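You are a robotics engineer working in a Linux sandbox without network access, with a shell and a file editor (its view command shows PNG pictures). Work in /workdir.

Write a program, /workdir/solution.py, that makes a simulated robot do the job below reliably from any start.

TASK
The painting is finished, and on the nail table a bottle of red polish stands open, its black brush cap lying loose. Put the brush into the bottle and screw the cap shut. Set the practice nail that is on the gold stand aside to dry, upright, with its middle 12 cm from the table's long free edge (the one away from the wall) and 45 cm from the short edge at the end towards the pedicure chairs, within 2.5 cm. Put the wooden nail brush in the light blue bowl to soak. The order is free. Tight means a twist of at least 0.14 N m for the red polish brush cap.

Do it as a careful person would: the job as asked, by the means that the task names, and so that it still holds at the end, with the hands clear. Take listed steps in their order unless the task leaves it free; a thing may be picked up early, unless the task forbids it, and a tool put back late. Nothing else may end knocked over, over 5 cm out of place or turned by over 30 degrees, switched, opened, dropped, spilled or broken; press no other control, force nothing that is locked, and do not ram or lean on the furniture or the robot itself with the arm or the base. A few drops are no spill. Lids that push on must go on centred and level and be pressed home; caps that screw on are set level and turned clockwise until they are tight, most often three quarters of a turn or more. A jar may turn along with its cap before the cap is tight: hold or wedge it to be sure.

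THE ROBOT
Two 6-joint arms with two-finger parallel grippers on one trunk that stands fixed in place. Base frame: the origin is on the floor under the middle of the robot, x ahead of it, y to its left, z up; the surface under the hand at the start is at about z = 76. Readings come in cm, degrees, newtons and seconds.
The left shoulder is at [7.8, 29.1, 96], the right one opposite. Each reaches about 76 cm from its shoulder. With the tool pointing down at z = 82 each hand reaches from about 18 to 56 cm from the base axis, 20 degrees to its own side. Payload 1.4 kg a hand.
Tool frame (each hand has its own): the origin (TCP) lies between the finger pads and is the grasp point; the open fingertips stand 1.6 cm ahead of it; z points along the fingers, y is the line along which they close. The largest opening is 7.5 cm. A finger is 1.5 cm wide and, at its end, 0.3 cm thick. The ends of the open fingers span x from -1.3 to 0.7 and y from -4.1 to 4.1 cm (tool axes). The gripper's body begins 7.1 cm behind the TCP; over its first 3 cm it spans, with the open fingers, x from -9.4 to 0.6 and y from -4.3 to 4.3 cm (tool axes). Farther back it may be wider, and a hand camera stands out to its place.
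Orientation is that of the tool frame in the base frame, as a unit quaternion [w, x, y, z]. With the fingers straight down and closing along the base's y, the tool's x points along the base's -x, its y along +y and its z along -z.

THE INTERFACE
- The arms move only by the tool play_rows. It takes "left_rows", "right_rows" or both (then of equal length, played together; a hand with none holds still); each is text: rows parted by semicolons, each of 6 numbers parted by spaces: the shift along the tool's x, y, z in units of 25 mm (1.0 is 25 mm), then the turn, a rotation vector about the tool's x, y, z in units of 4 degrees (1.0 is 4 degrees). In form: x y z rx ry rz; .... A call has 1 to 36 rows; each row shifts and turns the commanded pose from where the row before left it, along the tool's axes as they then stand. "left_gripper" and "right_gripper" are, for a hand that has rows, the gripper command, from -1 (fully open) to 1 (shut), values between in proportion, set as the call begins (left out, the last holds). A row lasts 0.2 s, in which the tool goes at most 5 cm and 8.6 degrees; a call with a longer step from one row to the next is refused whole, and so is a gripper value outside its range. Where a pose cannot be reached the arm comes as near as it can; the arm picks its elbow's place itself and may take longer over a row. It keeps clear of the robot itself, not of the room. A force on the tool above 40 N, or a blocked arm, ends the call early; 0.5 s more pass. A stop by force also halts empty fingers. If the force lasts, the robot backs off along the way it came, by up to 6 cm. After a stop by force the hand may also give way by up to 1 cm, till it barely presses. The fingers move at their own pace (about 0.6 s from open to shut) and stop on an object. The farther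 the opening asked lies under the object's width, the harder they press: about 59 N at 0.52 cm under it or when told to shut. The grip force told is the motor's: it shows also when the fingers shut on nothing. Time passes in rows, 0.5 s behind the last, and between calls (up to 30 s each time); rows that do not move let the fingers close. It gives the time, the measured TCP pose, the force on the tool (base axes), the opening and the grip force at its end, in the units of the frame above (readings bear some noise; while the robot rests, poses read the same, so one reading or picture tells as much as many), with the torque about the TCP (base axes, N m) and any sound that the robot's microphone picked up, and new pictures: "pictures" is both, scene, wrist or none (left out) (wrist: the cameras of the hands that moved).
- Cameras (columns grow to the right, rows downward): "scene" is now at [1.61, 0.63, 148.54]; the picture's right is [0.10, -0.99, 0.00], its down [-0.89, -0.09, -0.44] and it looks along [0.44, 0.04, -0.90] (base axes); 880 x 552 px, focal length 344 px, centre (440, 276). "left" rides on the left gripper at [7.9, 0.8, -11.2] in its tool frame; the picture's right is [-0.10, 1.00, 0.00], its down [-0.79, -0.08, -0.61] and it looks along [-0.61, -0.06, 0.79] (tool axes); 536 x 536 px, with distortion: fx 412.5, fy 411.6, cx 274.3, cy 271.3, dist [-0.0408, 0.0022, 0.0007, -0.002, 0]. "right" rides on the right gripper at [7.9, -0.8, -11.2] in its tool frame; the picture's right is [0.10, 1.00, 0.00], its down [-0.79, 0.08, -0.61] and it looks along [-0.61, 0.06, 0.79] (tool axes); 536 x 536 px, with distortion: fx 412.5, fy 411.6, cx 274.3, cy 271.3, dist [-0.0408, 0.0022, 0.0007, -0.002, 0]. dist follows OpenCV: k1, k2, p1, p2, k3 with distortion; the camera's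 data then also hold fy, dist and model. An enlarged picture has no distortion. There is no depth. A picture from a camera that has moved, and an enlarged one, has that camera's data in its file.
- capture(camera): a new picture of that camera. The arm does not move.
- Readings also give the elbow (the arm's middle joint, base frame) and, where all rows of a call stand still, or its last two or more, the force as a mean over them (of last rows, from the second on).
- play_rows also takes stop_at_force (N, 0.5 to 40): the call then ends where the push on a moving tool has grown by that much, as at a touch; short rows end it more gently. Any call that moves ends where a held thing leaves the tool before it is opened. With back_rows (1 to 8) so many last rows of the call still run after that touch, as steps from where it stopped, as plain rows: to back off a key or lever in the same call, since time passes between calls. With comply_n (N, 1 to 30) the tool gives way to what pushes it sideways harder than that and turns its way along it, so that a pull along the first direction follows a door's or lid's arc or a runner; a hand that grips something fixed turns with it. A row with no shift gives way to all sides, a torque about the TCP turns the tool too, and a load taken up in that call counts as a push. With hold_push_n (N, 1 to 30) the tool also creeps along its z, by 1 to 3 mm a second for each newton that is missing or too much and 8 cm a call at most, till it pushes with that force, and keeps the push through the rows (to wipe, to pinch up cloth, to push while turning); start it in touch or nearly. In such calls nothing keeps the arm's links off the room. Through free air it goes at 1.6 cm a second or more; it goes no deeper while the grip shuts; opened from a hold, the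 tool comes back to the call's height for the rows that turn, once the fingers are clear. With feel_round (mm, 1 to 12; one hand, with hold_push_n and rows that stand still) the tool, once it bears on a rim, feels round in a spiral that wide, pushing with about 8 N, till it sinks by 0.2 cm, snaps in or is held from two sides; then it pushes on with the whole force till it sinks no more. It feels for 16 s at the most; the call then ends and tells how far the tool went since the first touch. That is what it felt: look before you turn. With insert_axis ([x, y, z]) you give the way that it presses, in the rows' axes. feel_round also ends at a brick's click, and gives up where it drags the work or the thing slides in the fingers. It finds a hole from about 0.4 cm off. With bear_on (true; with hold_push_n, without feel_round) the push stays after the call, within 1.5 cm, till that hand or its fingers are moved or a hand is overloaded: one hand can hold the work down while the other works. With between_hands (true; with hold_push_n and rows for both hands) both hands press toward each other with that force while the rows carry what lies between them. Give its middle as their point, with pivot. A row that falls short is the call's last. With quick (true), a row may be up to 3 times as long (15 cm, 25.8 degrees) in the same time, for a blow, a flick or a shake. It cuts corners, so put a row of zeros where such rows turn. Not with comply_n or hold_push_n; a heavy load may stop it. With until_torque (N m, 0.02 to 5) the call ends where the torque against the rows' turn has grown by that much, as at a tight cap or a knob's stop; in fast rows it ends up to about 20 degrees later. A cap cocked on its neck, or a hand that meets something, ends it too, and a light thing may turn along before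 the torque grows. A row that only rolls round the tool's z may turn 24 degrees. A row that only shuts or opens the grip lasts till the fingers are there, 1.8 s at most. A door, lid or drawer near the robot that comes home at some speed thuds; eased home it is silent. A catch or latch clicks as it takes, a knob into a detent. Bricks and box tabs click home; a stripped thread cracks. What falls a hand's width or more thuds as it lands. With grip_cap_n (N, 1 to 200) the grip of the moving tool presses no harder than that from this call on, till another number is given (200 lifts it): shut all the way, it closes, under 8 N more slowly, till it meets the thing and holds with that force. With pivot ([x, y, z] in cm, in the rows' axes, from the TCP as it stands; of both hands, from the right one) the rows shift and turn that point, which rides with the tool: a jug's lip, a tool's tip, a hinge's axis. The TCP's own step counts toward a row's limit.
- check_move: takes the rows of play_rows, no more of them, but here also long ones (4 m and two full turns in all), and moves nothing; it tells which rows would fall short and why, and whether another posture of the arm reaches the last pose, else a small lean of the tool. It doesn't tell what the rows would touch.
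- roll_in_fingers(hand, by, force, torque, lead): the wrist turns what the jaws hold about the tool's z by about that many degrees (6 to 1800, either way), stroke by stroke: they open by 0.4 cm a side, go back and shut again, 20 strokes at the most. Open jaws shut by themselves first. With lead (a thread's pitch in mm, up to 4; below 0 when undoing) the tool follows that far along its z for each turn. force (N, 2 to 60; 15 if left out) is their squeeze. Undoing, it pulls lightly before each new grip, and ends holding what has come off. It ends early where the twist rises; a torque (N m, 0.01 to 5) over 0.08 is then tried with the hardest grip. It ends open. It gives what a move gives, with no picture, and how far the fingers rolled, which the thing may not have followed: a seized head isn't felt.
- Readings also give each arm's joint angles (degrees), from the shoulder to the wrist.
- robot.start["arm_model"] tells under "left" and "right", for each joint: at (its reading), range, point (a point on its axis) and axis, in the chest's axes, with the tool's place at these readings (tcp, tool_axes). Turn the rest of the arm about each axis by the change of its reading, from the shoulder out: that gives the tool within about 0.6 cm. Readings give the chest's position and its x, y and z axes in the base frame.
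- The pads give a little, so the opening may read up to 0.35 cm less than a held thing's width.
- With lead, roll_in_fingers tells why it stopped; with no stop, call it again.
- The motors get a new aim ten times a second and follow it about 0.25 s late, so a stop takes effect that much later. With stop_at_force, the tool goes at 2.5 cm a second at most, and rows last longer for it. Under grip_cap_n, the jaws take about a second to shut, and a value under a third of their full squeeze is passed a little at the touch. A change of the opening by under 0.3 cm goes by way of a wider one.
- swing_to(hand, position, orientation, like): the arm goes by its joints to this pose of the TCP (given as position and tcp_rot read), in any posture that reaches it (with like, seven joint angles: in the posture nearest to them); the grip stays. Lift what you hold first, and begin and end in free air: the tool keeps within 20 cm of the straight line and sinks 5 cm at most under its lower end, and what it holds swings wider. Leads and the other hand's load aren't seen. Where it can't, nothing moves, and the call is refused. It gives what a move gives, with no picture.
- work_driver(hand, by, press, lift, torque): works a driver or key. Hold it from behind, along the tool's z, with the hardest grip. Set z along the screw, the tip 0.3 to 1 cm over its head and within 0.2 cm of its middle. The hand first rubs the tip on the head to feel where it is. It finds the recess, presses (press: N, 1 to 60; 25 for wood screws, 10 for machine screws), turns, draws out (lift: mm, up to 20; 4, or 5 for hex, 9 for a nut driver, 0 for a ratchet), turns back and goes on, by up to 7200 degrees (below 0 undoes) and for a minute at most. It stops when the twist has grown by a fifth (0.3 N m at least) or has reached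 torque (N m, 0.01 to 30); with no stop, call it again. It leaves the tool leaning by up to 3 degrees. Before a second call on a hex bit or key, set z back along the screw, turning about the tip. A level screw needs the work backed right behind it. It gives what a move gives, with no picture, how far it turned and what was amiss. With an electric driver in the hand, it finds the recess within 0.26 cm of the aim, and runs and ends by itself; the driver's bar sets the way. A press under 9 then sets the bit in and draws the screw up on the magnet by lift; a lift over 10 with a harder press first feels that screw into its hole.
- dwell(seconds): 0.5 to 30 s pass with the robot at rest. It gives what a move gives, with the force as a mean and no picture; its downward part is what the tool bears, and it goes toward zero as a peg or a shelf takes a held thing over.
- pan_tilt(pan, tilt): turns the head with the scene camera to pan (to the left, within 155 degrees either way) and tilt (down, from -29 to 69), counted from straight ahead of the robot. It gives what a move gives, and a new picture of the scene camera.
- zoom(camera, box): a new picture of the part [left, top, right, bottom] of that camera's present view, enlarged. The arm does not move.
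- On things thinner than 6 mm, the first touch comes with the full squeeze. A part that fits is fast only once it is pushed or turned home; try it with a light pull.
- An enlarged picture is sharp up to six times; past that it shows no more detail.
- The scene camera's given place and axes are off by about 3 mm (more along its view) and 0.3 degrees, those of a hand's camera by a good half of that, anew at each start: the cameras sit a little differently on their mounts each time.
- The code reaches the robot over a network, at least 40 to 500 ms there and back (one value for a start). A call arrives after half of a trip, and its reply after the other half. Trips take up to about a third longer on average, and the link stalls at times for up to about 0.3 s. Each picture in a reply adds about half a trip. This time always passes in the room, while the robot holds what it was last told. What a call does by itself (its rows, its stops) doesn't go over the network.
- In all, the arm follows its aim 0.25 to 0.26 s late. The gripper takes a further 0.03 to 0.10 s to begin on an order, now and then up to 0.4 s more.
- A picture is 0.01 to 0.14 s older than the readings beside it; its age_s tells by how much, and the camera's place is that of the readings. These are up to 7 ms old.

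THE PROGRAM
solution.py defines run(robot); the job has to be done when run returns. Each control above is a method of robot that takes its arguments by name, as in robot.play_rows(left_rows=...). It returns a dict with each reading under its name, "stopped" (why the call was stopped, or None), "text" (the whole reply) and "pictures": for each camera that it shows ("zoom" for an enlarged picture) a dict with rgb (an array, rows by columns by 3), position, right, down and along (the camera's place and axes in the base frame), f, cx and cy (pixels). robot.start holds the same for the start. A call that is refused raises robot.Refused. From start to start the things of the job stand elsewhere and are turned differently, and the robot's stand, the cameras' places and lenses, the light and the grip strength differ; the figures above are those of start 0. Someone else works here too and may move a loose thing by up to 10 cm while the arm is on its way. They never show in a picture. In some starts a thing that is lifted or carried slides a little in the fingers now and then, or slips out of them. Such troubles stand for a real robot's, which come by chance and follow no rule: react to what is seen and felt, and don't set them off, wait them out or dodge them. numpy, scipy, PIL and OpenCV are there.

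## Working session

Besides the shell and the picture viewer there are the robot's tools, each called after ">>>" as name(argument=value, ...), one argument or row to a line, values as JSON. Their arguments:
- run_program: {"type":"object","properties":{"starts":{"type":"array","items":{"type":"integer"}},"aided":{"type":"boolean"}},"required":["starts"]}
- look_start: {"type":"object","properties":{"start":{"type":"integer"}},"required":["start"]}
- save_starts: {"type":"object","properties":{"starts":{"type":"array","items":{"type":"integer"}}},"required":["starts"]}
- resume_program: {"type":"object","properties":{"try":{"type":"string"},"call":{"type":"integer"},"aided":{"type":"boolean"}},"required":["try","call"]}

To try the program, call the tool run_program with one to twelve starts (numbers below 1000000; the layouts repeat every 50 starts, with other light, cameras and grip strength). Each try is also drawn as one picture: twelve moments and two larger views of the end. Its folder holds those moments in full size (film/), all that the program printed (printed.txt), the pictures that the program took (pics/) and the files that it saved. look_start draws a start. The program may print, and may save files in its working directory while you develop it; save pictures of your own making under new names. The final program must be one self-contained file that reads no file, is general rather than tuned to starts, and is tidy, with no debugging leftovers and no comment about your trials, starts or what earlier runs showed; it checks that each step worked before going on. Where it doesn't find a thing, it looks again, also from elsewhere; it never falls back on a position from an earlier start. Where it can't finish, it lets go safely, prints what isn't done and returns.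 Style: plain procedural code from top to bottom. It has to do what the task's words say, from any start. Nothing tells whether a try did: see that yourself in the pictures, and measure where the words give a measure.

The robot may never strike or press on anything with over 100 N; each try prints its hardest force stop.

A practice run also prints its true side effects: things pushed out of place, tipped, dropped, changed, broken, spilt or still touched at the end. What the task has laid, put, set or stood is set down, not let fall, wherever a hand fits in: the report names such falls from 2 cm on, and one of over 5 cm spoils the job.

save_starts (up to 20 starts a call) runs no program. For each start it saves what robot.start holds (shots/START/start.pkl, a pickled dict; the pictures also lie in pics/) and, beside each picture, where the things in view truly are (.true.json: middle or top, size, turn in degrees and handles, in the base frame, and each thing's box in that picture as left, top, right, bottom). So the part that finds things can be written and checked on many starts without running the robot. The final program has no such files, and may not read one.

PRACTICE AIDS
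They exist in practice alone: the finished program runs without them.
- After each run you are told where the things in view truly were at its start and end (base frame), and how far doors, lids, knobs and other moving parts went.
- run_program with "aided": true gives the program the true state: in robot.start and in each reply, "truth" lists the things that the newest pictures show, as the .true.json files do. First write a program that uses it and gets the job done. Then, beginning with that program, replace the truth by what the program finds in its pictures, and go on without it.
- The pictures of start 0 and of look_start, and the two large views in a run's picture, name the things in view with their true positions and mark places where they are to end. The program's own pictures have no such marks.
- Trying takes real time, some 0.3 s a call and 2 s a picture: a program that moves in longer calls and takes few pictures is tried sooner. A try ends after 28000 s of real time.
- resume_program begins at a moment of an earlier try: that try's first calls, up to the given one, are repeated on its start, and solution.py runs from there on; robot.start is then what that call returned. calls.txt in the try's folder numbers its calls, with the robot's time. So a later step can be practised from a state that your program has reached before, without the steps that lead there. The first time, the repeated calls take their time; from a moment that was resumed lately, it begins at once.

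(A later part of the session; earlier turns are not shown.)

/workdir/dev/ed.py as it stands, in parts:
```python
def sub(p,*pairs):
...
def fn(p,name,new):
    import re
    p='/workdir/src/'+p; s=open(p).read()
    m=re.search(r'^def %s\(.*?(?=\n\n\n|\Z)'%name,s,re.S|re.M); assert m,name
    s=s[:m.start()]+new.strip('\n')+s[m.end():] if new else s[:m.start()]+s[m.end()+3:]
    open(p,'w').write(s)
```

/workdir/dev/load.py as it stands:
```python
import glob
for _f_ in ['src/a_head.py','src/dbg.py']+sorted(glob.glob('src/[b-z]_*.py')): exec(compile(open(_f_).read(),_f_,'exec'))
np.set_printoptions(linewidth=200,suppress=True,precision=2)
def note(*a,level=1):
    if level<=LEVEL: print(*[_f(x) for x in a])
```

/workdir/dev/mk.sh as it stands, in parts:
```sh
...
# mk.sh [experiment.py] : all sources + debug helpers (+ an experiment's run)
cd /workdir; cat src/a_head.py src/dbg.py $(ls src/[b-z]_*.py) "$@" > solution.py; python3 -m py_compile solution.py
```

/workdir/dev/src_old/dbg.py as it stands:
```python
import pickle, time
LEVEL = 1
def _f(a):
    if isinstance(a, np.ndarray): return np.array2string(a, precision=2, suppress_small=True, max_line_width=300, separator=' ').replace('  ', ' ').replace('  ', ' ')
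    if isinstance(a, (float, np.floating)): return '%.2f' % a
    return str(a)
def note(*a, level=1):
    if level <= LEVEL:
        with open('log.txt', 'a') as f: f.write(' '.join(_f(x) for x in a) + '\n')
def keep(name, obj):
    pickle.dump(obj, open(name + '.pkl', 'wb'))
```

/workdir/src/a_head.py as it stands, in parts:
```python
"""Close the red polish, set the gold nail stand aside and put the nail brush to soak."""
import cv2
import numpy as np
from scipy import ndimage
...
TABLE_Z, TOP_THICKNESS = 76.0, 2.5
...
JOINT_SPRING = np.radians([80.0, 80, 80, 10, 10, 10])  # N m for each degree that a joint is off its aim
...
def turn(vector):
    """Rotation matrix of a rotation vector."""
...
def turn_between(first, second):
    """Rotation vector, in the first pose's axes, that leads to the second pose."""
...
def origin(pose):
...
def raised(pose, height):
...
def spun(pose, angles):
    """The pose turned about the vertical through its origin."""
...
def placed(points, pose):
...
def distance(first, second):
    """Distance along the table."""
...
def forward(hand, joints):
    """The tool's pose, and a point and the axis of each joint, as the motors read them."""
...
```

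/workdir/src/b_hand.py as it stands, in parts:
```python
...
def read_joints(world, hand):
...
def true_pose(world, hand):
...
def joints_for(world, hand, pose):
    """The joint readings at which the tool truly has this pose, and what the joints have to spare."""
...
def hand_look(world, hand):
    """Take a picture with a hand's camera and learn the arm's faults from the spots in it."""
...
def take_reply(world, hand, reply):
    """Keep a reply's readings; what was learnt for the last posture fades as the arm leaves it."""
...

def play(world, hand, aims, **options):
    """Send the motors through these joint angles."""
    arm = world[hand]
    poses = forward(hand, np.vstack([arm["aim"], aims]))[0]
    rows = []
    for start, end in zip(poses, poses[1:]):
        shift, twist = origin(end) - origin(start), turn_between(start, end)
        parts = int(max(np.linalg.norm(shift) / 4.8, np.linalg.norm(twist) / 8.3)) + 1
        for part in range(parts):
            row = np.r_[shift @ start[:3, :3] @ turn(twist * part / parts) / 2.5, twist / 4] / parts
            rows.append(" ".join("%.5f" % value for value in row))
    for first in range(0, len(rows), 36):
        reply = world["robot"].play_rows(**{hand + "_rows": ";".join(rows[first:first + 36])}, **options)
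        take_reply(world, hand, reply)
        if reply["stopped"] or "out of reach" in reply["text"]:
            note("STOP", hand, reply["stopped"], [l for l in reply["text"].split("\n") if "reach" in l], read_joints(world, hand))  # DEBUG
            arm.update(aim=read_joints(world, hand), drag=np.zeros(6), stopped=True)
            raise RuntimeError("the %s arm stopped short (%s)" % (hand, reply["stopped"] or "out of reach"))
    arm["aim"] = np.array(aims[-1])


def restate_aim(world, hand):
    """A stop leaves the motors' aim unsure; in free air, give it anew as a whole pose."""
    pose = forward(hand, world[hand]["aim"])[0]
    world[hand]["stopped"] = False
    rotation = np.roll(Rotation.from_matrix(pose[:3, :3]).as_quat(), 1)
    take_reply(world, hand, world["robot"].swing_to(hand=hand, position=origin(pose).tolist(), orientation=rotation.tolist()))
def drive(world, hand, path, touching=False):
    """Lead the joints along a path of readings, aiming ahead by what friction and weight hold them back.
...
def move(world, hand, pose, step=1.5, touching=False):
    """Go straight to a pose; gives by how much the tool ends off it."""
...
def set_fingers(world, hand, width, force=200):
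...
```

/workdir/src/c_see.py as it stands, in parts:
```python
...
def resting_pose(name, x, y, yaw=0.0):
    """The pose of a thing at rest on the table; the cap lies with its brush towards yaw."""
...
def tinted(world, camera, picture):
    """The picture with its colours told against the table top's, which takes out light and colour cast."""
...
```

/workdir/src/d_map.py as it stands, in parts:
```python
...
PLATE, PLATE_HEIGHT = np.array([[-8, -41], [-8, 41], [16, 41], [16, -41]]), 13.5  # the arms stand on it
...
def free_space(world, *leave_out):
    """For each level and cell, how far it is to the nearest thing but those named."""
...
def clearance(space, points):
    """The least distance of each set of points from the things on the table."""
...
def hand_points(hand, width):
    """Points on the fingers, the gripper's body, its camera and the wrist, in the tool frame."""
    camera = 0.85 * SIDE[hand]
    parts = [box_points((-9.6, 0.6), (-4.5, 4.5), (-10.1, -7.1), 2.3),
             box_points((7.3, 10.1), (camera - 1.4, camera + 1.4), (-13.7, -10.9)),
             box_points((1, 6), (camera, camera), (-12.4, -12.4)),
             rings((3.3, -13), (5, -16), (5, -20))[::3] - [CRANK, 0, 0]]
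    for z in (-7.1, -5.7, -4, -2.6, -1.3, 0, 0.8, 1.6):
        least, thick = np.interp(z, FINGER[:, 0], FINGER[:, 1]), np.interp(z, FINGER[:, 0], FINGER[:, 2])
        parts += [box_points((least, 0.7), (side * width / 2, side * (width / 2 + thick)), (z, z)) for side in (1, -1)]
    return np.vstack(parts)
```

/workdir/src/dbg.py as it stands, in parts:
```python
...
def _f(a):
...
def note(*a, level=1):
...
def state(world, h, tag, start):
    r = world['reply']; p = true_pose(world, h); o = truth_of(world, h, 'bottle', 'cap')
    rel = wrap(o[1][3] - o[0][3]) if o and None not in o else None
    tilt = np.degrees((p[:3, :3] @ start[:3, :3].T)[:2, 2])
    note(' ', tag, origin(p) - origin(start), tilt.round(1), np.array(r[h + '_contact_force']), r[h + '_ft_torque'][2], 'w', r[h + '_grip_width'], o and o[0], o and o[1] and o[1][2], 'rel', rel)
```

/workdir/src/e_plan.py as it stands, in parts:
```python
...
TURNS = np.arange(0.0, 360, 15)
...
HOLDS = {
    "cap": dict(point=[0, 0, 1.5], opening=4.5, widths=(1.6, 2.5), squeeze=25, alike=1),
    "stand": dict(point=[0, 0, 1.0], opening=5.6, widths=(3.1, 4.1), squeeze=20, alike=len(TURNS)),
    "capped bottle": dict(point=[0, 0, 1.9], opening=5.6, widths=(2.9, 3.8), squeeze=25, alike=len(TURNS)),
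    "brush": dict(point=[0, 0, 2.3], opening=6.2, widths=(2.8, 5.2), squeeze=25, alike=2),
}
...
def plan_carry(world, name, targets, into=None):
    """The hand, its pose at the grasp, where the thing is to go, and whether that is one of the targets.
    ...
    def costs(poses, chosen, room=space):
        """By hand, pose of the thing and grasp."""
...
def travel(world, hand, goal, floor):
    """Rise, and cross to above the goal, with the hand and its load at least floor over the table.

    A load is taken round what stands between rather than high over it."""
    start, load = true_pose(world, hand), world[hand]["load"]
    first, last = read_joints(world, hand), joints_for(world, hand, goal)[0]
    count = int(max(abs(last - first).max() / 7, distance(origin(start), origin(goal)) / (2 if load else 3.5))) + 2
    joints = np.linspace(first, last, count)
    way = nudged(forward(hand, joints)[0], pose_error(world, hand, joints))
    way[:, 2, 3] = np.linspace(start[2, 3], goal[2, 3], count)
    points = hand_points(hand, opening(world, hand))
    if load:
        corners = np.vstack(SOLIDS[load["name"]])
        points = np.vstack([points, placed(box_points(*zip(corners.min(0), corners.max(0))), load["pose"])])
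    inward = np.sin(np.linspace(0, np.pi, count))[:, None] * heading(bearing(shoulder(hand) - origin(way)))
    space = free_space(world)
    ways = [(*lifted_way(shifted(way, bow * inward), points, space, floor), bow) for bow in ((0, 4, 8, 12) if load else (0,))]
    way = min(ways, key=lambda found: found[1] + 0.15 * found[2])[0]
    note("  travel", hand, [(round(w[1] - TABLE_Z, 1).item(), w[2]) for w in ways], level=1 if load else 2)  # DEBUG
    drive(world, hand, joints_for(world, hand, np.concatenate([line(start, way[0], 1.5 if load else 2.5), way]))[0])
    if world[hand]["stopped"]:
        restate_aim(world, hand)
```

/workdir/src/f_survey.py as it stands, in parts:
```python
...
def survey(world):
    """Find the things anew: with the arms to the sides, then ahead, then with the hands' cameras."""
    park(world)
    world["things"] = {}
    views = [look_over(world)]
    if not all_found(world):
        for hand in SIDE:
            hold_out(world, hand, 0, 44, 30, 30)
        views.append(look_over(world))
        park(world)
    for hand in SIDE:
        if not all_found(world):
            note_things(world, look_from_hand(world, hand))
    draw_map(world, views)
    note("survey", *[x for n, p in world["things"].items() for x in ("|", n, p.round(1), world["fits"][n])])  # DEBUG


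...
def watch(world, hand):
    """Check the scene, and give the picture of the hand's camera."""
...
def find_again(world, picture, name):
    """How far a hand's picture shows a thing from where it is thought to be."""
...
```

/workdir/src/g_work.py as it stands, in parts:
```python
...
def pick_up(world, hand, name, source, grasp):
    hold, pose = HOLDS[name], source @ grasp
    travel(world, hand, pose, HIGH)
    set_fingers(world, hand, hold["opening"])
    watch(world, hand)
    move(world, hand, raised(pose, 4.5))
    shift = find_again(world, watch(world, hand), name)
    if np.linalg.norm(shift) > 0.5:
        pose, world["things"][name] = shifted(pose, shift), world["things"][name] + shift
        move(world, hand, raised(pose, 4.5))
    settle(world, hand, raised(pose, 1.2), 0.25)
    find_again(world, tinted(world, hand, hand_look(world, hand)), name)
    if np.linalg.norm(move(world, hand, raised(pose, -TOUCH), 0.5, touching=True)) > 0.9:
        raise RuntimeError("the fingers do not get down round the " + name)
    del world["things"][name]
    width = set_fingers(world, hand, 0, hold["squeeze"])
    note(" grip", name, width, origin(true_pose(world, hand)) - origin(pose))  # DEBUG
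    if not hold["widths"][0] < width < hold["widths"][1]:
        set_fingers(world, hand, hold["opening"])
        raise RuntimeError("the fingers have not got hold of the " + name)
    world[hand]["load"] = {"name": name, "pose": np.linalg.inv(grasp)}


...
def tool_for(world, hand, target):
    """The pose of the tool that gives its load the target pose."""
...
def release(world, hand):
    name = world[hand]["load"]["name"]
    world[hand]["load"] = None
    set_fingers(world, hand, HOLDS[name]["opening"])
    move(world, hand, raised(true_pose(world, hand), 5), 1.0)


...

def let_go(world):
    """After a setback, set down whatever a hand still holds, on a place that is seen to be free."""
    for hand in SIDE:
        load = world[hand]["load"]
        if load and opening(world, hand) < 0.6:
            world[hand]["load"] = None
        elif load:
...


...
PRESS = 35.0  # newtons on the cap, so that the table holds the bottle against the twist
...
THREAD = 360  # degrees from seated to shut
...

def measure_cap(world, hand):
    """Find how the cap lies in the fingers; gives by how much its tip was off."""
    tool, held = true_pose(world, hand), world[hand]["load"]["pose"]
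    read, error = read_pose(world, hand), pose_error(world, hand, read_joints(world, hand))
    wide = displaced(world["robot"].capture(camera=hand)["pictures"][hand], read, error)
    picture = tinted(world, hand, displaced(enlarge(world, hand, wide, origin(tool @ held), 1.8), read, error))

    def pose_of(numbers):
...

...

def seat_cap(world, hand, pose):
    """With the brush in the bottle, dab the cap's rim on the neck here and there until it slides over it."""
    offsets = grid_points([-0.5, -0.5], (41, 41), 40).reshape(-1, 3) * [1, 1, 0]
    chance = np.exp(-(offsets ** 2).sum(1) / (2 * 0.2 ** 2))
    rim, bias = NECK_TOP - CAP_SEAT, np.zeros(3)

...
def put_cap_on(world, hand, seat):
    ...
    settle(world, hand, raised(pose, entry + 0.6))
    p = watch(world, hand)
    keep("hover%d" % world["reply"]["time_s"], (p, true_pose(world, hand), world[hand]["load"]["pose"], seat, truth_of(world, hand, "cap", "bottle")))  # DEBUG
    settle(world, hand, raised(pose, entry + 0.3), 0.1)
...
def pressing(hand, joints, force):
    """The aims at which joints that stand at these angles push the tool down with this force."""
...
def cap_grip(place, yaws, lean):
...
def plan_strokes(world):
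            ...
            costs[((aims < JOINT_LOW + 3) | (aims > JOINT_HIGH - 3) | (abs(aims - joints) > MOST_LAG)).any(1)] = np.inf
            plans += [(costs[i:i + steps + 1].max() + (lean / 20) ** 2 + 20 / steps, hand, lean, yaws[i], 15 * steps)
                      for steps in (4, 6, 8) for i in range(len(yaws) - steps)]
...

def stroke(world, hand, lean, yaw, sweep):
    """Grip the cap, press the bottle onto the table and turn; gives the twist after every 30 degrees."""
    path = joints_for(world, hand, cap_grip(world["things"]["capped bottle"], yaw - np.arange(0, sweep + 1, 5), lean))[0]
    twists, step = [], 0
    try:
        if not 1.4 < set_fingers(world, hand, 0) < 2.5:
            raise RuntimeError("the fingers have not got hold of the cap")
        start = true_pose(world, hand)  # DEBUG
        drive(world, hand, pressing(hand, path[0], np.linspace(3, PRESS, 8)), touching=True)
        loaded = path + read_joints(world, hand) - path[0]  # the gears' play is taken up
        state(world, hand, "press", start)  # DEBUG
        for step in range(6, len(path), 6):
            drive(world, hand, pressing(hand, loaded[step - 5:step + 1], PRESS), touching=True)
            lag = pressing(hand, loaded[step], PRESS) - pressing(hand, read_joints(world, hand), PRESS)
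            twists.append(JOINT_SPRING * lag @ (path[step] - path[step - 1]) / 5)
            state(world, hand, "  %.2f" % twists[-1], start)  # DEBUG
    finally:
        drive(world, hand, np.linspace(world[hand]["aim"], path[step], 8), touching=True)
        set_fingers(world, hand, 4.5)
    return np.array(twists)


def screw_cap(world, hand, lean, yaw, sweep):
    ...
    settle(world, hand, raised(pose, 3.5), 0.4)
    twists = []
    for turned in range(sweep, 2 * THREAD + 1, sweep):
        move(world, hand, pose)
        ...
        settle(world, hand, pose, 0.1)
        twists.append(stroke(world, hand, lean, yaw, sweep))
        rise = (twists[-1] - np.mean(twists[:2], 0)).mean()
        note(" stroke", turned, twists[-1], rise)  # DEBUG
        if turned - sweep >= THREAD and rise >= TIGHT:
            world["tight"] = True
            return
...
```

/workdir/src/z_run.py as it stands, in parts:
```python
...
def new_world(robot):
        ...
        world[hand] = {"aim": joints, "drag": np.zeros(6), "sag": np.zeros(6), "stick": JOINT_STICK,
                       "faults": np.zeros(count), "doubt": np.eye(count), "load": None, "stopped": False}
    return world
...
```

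View /workdir/runs/029_start28/hand.png

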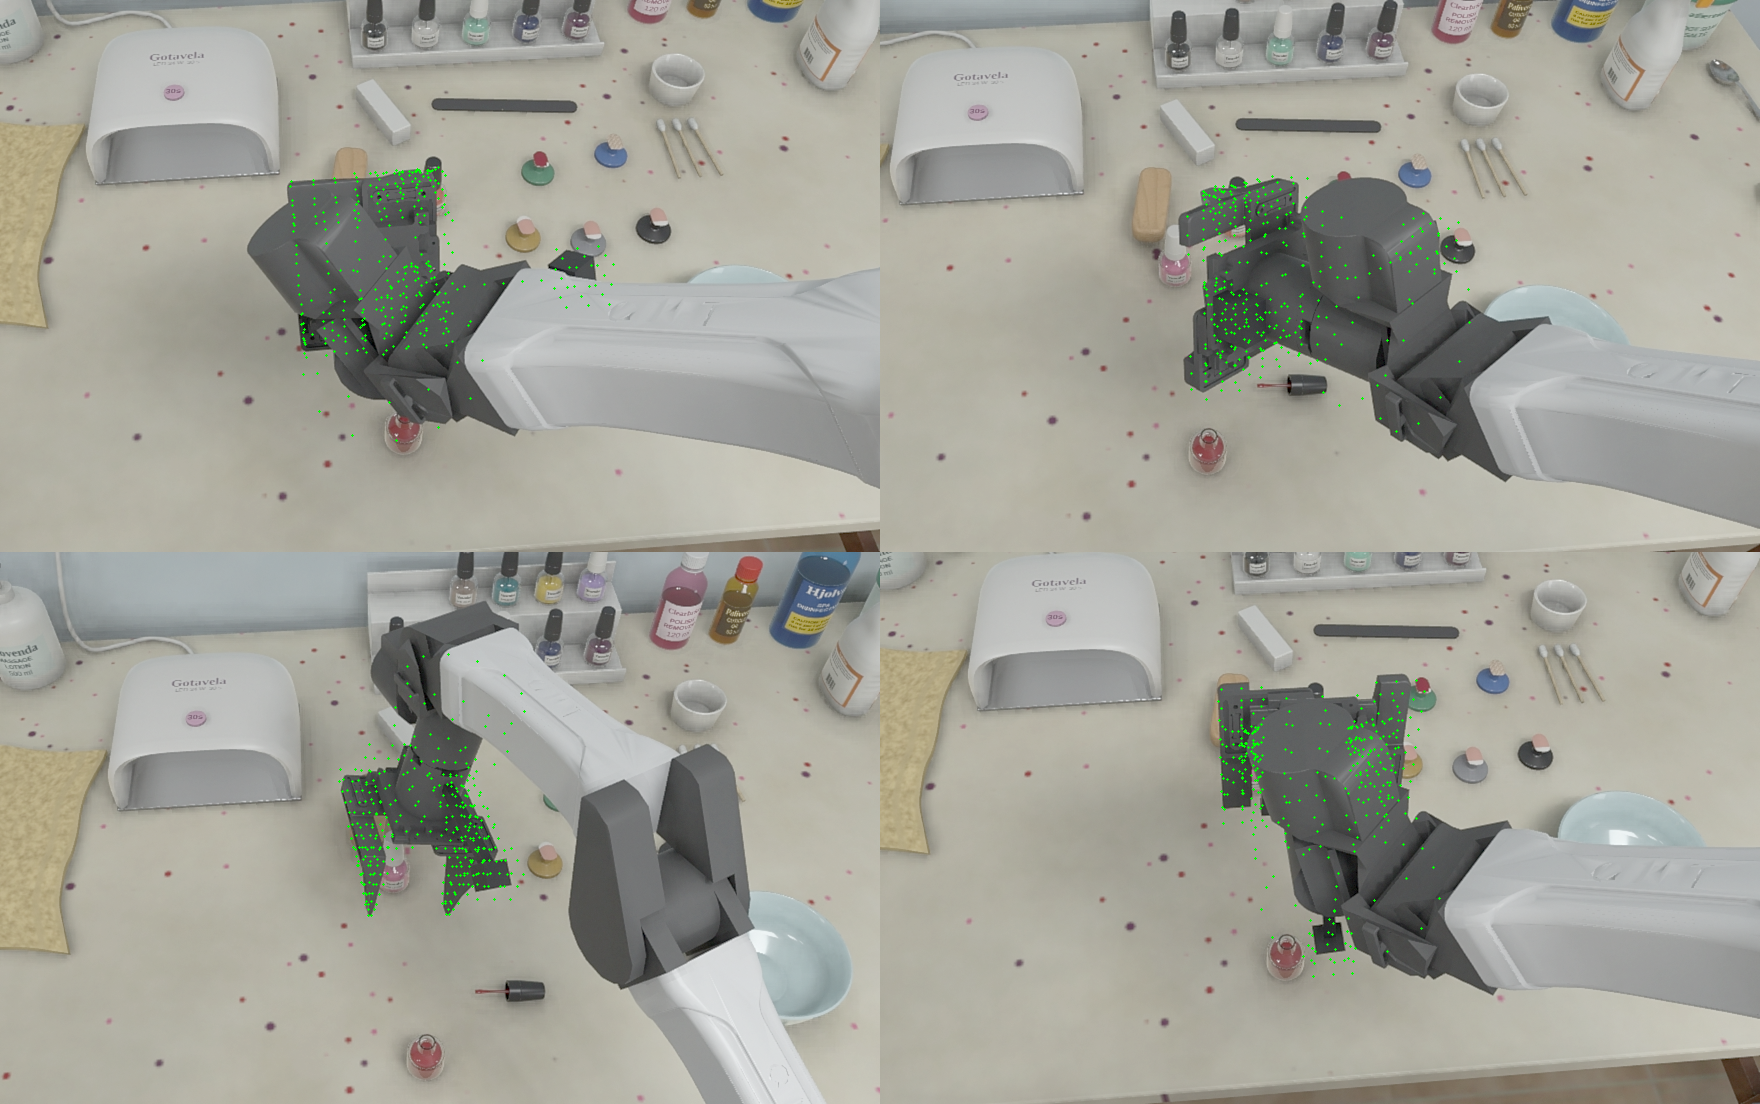

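```bash
cd /workdir && ls runs/027_start28/world*; cat > dev/t1.py <<'E'
exec(open('dev/load.py').read())
import sys
w=pickle.load(open(sys.argv[1],'rb'))
hand,source,grasp,target,final=plan_carry(w,'brush',spun(raised(resting_pose("bowl", *w["things"]["bowl"]), 1.7), TURNS))
P=hand_points(hand,6.2); Q=placed(P,source@grasp); sp=free_space(w,'brush'); c=clearance(sp,Q[:,None]); 
for i in np.argsort(c)[:8]: print(P[i],Q[i],c[i])
print(source@grasp, joints_for(w,hand,source@grasp))
E
python3 dev/t1.py $(ls runs/027_start28/world38*|head -1)
```

```text
runs/027_start28/world065.pkl
runs/027_start28/world132.pkl
runs/027_start28/world1519.pkl
runs/027_start28/world166.pkl
runs/027_start28/world2189.pkl
runs/027_start28/world232.pkl
runs/027_start28/world2855.pkl
runs/027_start28/world3586.pkl
runs/027_start28/world3656.pkl
runs/027_start28/world3725.pkl
runs/027_start28/world3794.pkl
runs/027_start28/world3863.pkl
runs/027_start28/world3964.pkl
runs/027_start28/world4077.pkl
runs/027_start28/world4181.pkl
runs/027_start28/world4296.pkl
runs/027_start28/world865.pkl
plan brush 16.25 17.00 [8.37 8.75] [inf 3.97]
 direct brush right [15. 40. 0.] 16.25
[-0.77 -5.9  -7.1 ] [59.77 -9.47 84.23] 1.424826
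[ 0.7 -5.7 -5.7] [59.53 -9.29 82.22] 1.54845
[  4.75  -0.85 -12.4 ] [51.75 -5.06 84.75] 1.5527756
[ 0.6  0.  -8.6] [57.29 -3.76 84.5 ] 1.635482
[ 0.6  -2.25 -8.6 ] [57.47 -6.   84.5 ] 1.635482
[ 0.7 -5.4 -4. ] [60.59 -8.91 80.91] 1.75
[-0.77 -5.7  -5.7 ] [60.65 -9.2  83.16] 1.75
[-0.77 -5.4  -4.  ] [61.72 -8.81 81.86] 1.75
[[-0.76 -0.08  0.64 63.25]
 [-0.06  1.    0.05 -3.27]
 [-0.64  0.   -0.77 78.3 ]
 [ 0.    0.    0.    1.  ]] (array([ 28.44,  74.35,  36.34,  32.24, 106.16,  17.8 ]), np.float64(4.992663324638578))
```

```bash
cd /workdir && python3 - <<'E'
exec(open('/workdir/dev/ed.py').read())
sub('d_map.py','for z in (-7.1, -5.7,','for z in (-8.8, -7.1, -5.7,')
sub('e_plan.py','point=[0, 0, 1.5], opening=4.5, widths=(1.6, 2.5), squeeze=25','point=[0, 0, 1.1], opening=4.5, widths=(1.6, 2.5), squeeze=50')
fn('b_hand.py','play','''
def play(world, hand, aims, **options):
    """Send the motors through these joint angles."""
    arm = world[hand]
    aims = np.vstack([arm["aim"], aims])
    poses = forward(hand, aims)[0]
    rows, ends = [], []
    for start, end, aim in zip(poses, poses[1:], aims[1:]):
        shift, twist = origin(end) - origin(start), turn_between(start, end)
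        parts = int(max(np.linalg.norm(shift) / 4.8, np.linalg.norm(twist) / 8.3)) + 1
        for part in range(parts):
            row = np.r_[shift @ start[:3, :3] @ turn(twist * part / parts) / 2.5, twist / 4] / parts
            rows.append(" ".join("%.5f" % value for value in row))
            ends.append(aim)
    for first in range(0, len(rows), 36):
        reply = world["robot"].play_rows(**{hand + "_rows": ";".join(rows[first:first + 36])}, **options)
        take_reply(world, hand, reply)
        short = re.search(r"out of reach.*?row (\\d+)", reply["text"])
        if reply["stopped"] or short:
            note("STOP", hand, reply["stopped"], [l for l in reply["text"].split("\\n") if "reach" in l], read_joints(world, hand))  # DEBUG
            aim = read_joints(world, hand) if reply["stopped"] else ends[first + int(short[1]) - 1]
            arm.update(aim=aim, drag=np.zeros(6), stopped=True)
            raise RuntimeError("the %s arm stopped short (%s)" % (hand, reply["stopped"] or "out of reach"))
    arm["aim"] = aims[-1]
''')
sub('a_head.py','import cv2\n','import re\n\nimport cv2\n')
sub('z_run.py','"load": None, "stopped": False}','"load": None, "rest": None, "stopped": False}')
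sub('g_work.py','''    find_again(world, tinted(world, hand, hand_look(world, hand)), name)
    if np''','''    if np''',
'''    world[hand]["load"] = None
    set_fingers(world, hand, HOLDS[name]["opening"])
''','''    set_fingers(world, hand, HOLDS[name]["opening"])
    world[hand].update(load=None, rest=None)
''',
'''def let_go(world):''','''def ease_off(world, hand):
    """Stop pressing on the cap, and open the fingers round it."""
    arm = world[hand]
    drive(world, hand, np.linspace(arm["aim"], arm["rest"], 8), touching=True)
    set_fingers(world, hand, HOLDS["cap"]["opening"])
    arm.update(load=None, rest=None)


def let_go(world):''',
'''        load = world[hand]["load"]
        if load and''','''        if world[hand]["rest"] is not None:  # the cap is on the bottle, which would come along with it
            ease_off(world, hand)
        load = world[hand]["load"]
        if load and''',
'''    try:
        seat_cap(world, hand, pose)
    finally:
        release(world, hand)  # once the thread has caught, the bottle would come along with the cap
''','''    world[hand]["rest"] = joints_for(world, hand, raised(pose, 0.3))[0]
    seat_cap(world, hand, pose)
    release(world, hand)
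''',
'''    p = watch(world, hand)
''','''    measure_cap(world, hand)
    pose = tool_for(world, hand, seat)
    move(world, hand, raised(pose, entry + 0.5))
    p = watch(world, hand)
''',
'''            plans += [''','''            nearest = placed(hand_points(hand, 2), forward(hand, aims)[0])[..., 0].min(1)
            costs[nearest < PLATE[:, 0].max() + 4] = np.inf  # the robot will not aim into its own body
            plans += [''',
'''        twists.append(stroke(world, hand, lean, yaw, sweep))
''','''        twists.append(stroke(world, hand, lean, yaw, sweep))
        back = np.clip(first_place - things["capped bottle"], -0.35, 0.35)  # keeps the bottle from wandering
        world[hand]["rest"] = joints_for(world, hand, cap_grip(things["capped bottle"] + back, yaw - sweep, lean))[0]
        ease_off(world, hand)
''','''    twists = []
    for turned''','''    twists, first_place = [], things["capped bottle"].copy()
    for turned''','if turned - sweep >= THREAD and','if turned >= THREAD + 180 and')
fn('g_work.py','stroke','''
def stroke(world, hand, lean, yaw, sweep):
    """Grip the cap, press the bottle onto the table and turn; gives the twist after every 30 degrees."""
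    arm = world[hand]
    path = joints_for(world, hand, cap_grip(world["things"]["capped bottle"], yaw - np.arange(0, sweep + 1, 5), lean))[0]
    arm["rest"] = path[0]
    if not 1.4 < set_fingers(world, hand, 0) < 2.5:
        raise RuntimeError("the fingers have not got hold of the cap")
    start = true_pose(world, hand)  # DEBUG
    drive(world, hand, pressing(hand, path[0], np.linspace(3, PRESS, 8)), touching=True)
    loaded = path + read_joints(world, hand) - path[0]  # the gears' play is taken up
    state(world, hand, "press", start)  # DEBUG
    twists = []
    for step in range(6, len(path), 6):
        drive(world, hand, pressing(hand, loaded[step - 5:step + 1], PRESS), touching=True)
        arm["rest"] = path[step]
        torques = JOINT_SPRING * (arm["aim"] - pressing(hand, read_joints(world, hand), PRESS))
        twists.append(torques @ (path[step] - path[step - 1]) / 5)
        state(world, hand, "  tw %.2f %s %s" % (twists[-1], _f(torques), _f((path[step] - path[step - 1]) / 5)), start)  # DEBUG
    return np.array(twists)
''')
sub('dbg.py',"'rel', rel)","'rel', rel, level=2); world['rel'] = (rel, o and o[0], o and o[1] and o[1][2])")
sub('g_work.py','note(" stroke", turned, twists[-1], rise)','note(" stroke", turned, twists[-1], rise, world["rel"])')
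sub('f_survey.py','''note("survey", *[x for n, p in world["things"].items() for x in ("|", n, p.round(1), world["fits"][n])])''','''note("survey", *[x for n, p in world["things"].items() for x in ("|", n, p[:2].round(1), world["fits"][n]) if n not in world.get("was", {}) or distance(p, world["was"][n]) > 0.4], "missing", [n for n in world.get("was", {}) if n not in world["things"]]); world["was"] = dict(world["things"])''')
sub('e_plan.py','''note("  travel", hand, [(round(w[1] - TABLE_Z, 1).item(), w[2]) for w in ways], level=1 if load else 2)''','''note("  travel", hand, floor, np.array([w[1] - TABLE_Z for w in ways]), level=1 if load and count > 2 else 2)''')
E
dev/mk.sh; rm -rf runs/00[2-9]* runs/027*/pics; df -h . | tail -1
```

```text
/dev/vda        252G  2.2G   79G   3% /
```

>>> run_program(
  starts=[0,1,2,3],
  aided=true,
)

```text
start 0: the program ran to its end; ended at 465 s after 322 calls; force stops 0; side effects: none; picture: runs/030_start0/film.png
truly, at the start (base frame, cm): red polish middle [37.4, 3.0, 78.4], turned -71.0 degrees; practice nail on the gold stand middle [60.5, -12.4, 77.3], turned 7.0 degrees; nail table top [65.5, -2.5, 76.0], turned 0.0 degrees; nail brush middle [57.6, 18.0, 77.7], turned 130.0 degrees; soak bowl middle [45.2, -13.1, 78.8], turned -115.0 degrees; red polish brush cap middle [44.6, -2.1, 77.1], turned 3.0 degrees; pink polish brush cap middle [60.0, 5.0, 80.2], turned -90.0 degrees; pink polish middle [60.0, 5.0, 78.4], turned -90.0 degrees; practice nail on the grey stand middle [59.7, -18.5, 77.3], turned 0.0 degrees; coral polish brush cap middle [66.0, -2.0, 80.2], turned -70.0 degrees
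truly, at the end (base frame, cm): red polish middle [35.7, 4.2, 78.4], turned 49.0 degrees; practice nail on the gold stand middle [39.9, 25.2, 77.3], turned -13.0 degrees; nail table top [65.5, -2.5, 76.0], turned 0.0 degrees; nail brush middle [45.0, -13.3, 79.4], turned 124.0 degrees; soak bowl middle [45.2, -13.1, 78.8], turned -115.0 degrees
truly, parts that move: nail lamp key slides from 0 (shut) to 2 (open) mm: -0 at the start, -0 to -0 on the way, -0 at the end; sanitiser spray trigger turns from 0 (shut) to 20 (open) degrees: -0 at the start, -0 to -0 on the way, -0 at the end
Setback: the cap is not found.
Setback: the left arm stopped short (stopped in row 5 (left hand): the arm was blocked; the commanded pose is now the measured one).
All three jobs are done.

start 1: the program ran to its end; ended at 690 s after 589 calls; force stops 0; side effects: none; picture: runs/030_start1/film.png
truly, at the start (base frame, cm): red polish middle [62.4, 10.9, 78.4], turned -159.0 degrees; practice nail on the gold stand middle [58.3, -10.1, 77.3], turned 89.0 degrees; nail table top [70.5, -7.5, 76.0], turned 0.0 degrees; nail brush middle [69.9, 18.5, 77.7], turned -20.0 degrees; soak bowl middle [51.5, -28.6, 78.8], turned 16.0 degrees; red polish brush cap middle [50.3, -10.1, 77.1], turned 0.0 degrees; pink polish brush cap middle [65.0, 0.0, 80.2], turned -90.0 degrees
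truly, at the end (base frame, cm): red polish middle [49.5, 14.6, 78.4], turned -135.0 degrees; practice nail on the gold stand middle [45.1, 20.7, 77.3], turned 62.0 degrees; nail table top [70.5, -7.5, 76.0], turned 0.0 degrees; nail brush middle [51.4, -28.6, 79.4], turned 179.0 degrees; soak bowl middle [51.5, -28.6, 78.8], turned 16.0 degrees
truly, parts that move: nail lamp key slides from 0 (shut) to 2 (open) mm: -0 at the start, -0 to -0 on the way, -0 at the end
Setback: the brush does not go into the neck.
Setback: the brush does not go into the neck.
Setback: the brush does not go into the neck.
Setback: the brush does not go into the neck.
Setback: the left arm stopped short (stopped in row 3 (left hand): the arm was blocked; the commanded pose is now the measured one).
Setback: the left arm stopped short (stopped in row 8 (left hand): the arm was blocked; the commanded pose is now the measured one).
Setback: the left arm stopped short (stopped in row 1 (left hand): the arm was blocked; the commanded pose is now the measured one).
Setback: the left arm stopped short (stopped in row 1 (left hand): the arm was blocked; the commanded pose is now the measured one).
Setback: the left arm stopped short (stopped in row 3 (left hand): the arm was blocked; the commanded pose is now the measured one).
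Not done: screwing the red polish shut.

start 2: the program ran to its end; ended at 722 s after 646 calls; force stops 0; side effects: none; picture: runs/030_start2/film.png
truly, at the start (base frame, cm): red polish middle [49.2, 1.9, 78.4], turned 147.0 degrees; practice nail on the gold stand middle [61.5, -0.4, 77.3], turned -43.0 degrees; nail table top [60.5, -7.5, 76.0], turned 0.0 degrees; nail brush middle [57.7, 14.5, 77.7], turned -51.0 degrees; soak bowl middle [40.8, -26.8, 78.8], turned 148.0 degrees; red polish brush cap middle [40.3, -10.1, 77.1], turned 0.0 degrees; pink polish brush cap middle [55.0, 0.0, 80.2], turned -90.0 degrees; pink polish middle [55.0, 0.0, 78.4], turned -90.0 degrees; coral polish brush cap middle [61.0, -7.0, 80.2], turned -70.0 degrees; coral polish middle [61.0, -7.0, 78.4], turned -70.0 degrees; practice nail on the black stand middle [55.9, -31.0, 77.3], turned 0.0 degrees
truly, at the end (base frame, cm): red polish middle [49.1, 1.9, 78.4], turned 151.0 degrees; practice nail on the gold stand middle [61.5, -0.4, 77.3], turned -43.0 degrees; nail table top [60.5, -7.5, 76.0], turned 0.0 degrees; nail brush middle [40.7, -26.9, 79.4], turned -180.0 degrees; soak bowl middle [40.8, -26.8, 78.8], turned 148.0 degrees
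truly, parts that move: nail lamp key slides from 0 (shut) to 2 (open) mm: -0 at the start, -0 to -0 on the way, -0 at the end; massage lotion pump slides from 0 (shut) to 13 (open) mm: -0 at the start, -0 to -0 on the way, -0 at the end
Setback: the left arm stopped short (stopped in row 8 (left hand): the arm was blocked; the commanded pose is now the measured one).
Setback: the left arm stopped short (stopped in row 8 (left hand): the arm was blocked; the commanded pose is now the measured one).
Setback: the left arm stopped short (stopped in row 8 (left hand): the arm was blocked; the commanded pose is now the measured one).
Setback: the left arm stopped short (stopped in row 8 (left hand): the arm was blocked; the commanded pose is now the measured one).
Setback: the left arm stopped short (stopped in row 8 (left hand): the arm was blocked; the commanded pose is now the measured one).
Setback: the left arm stopped short (stopped in row 8 (left hand): the arm was blocked; the commanded pose is now the measured one).
Setback: the left arm stopped short (stopped in row 8 (left hand): the arm was blocked; the commanded pose is now the measured one).
Setback: the left arm stopped short (stopped in row 8 (left hand): the arm was blocked; the commanded pose is now the measured one).
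Setback: the left arm stopped short (stopped in row 8 (left hand): the arm was blocked; the commanded pose is now the measured one).
Setback: the left arm stopped short (stopped in row 8 (left hand): the arm was blocked; the commanded pose is now the measured one).
Setback: the brush is no longer where it was.
Setback: neither hand can get at the stand.
Setback: neither hand can get at the stand.
Setback: neither hand can get at the stand.
Setback: neither hand can get at the stand.
Setback: neither hand can get at the stand.
Setback: neither hand can get at the stand.
Setback: neither hand can get at the stand.
Setback: neither hand can get at the stand.
Setback: neither hand can get at the stand.
Setback: neither hand can get at the stand.
Setback: neither hand can get at the stand.
Setback: neither hand can get at the stand.
Not done: screwing the red polish shut; setting the practice nail aside.

start 3: the program ran to its end; ended at 461 s after 322 calls; force stops 0; side effects: none; picture: runs/030_start3/film.png
truly, at the start (base frame, cm): red polish middle [64.9, 0.7, 78.4], turned -19.0 degrees; practice nail on the gold stand middle [61.5, -23.1, 77.3], turned 98.0 degrees; nail table top [70.5, -12.5, 76.0], turned 0.0 degrees; nail brush middle [68.1, 12.7, 77.7], turned -91.0 degrees; soak bowl middle [47.7, -38.1, 78.8], turned 21.0 degrees; red polish brush cap middle [50.3, -15.1, 77.1], turned 0.0 degrees; pink polish brush cap middle [65.0, -5.0, 80.2], turned -90.0 degrees; pink polish middle [65.0, -5.0, 78.4], turned -90.0 degrees
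truly, at the end (base frame, cm): red polish middle [64.7, 0.8, 78.4], turned -19.0 degrees; practice nail on the gold stand middle [44.9, 15.3, 77.3], turned -179.0 degrees; nail table top [70.5, -12.5, 76.0], turned 0.0 degrees; nail brush middle [47.8, -38.2, 79.4], turned 2.0 degrees; soak bowl middle [47.7, -38.1, 78.8], turned 21.0 degrees
truly, parts that move: nail lamp key slides from 0 (shut) to 2 (open) mm: -0 at the start, -0 to -0 on the way, -0 at the end
Setback: neither hand can get at the capped bottle.
Setback: neither hand can get at the capped bottle.
Setback: neither hand can get at the capped bottle.
Setback: neither hand can get at the capped bottle.
Setback: neither hand can get at the capped bottle.
Setback: neither hand can get at the capped bottle.
Setback: neither hand can get at the capped bottle.
Setback: neither hand can get at the capped bottle.
Setback: neither hand can get at the capped bottle.
Setback: neither hand can get at the capped bottle.
Setback: the left arm stopped short (stopped in row 12 (left hand): the held thing left the tool; the commanded pose is now the measured one).
Setback: the brush has slipped out of the fingers.
Not done: screwing the red polish shut.
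```

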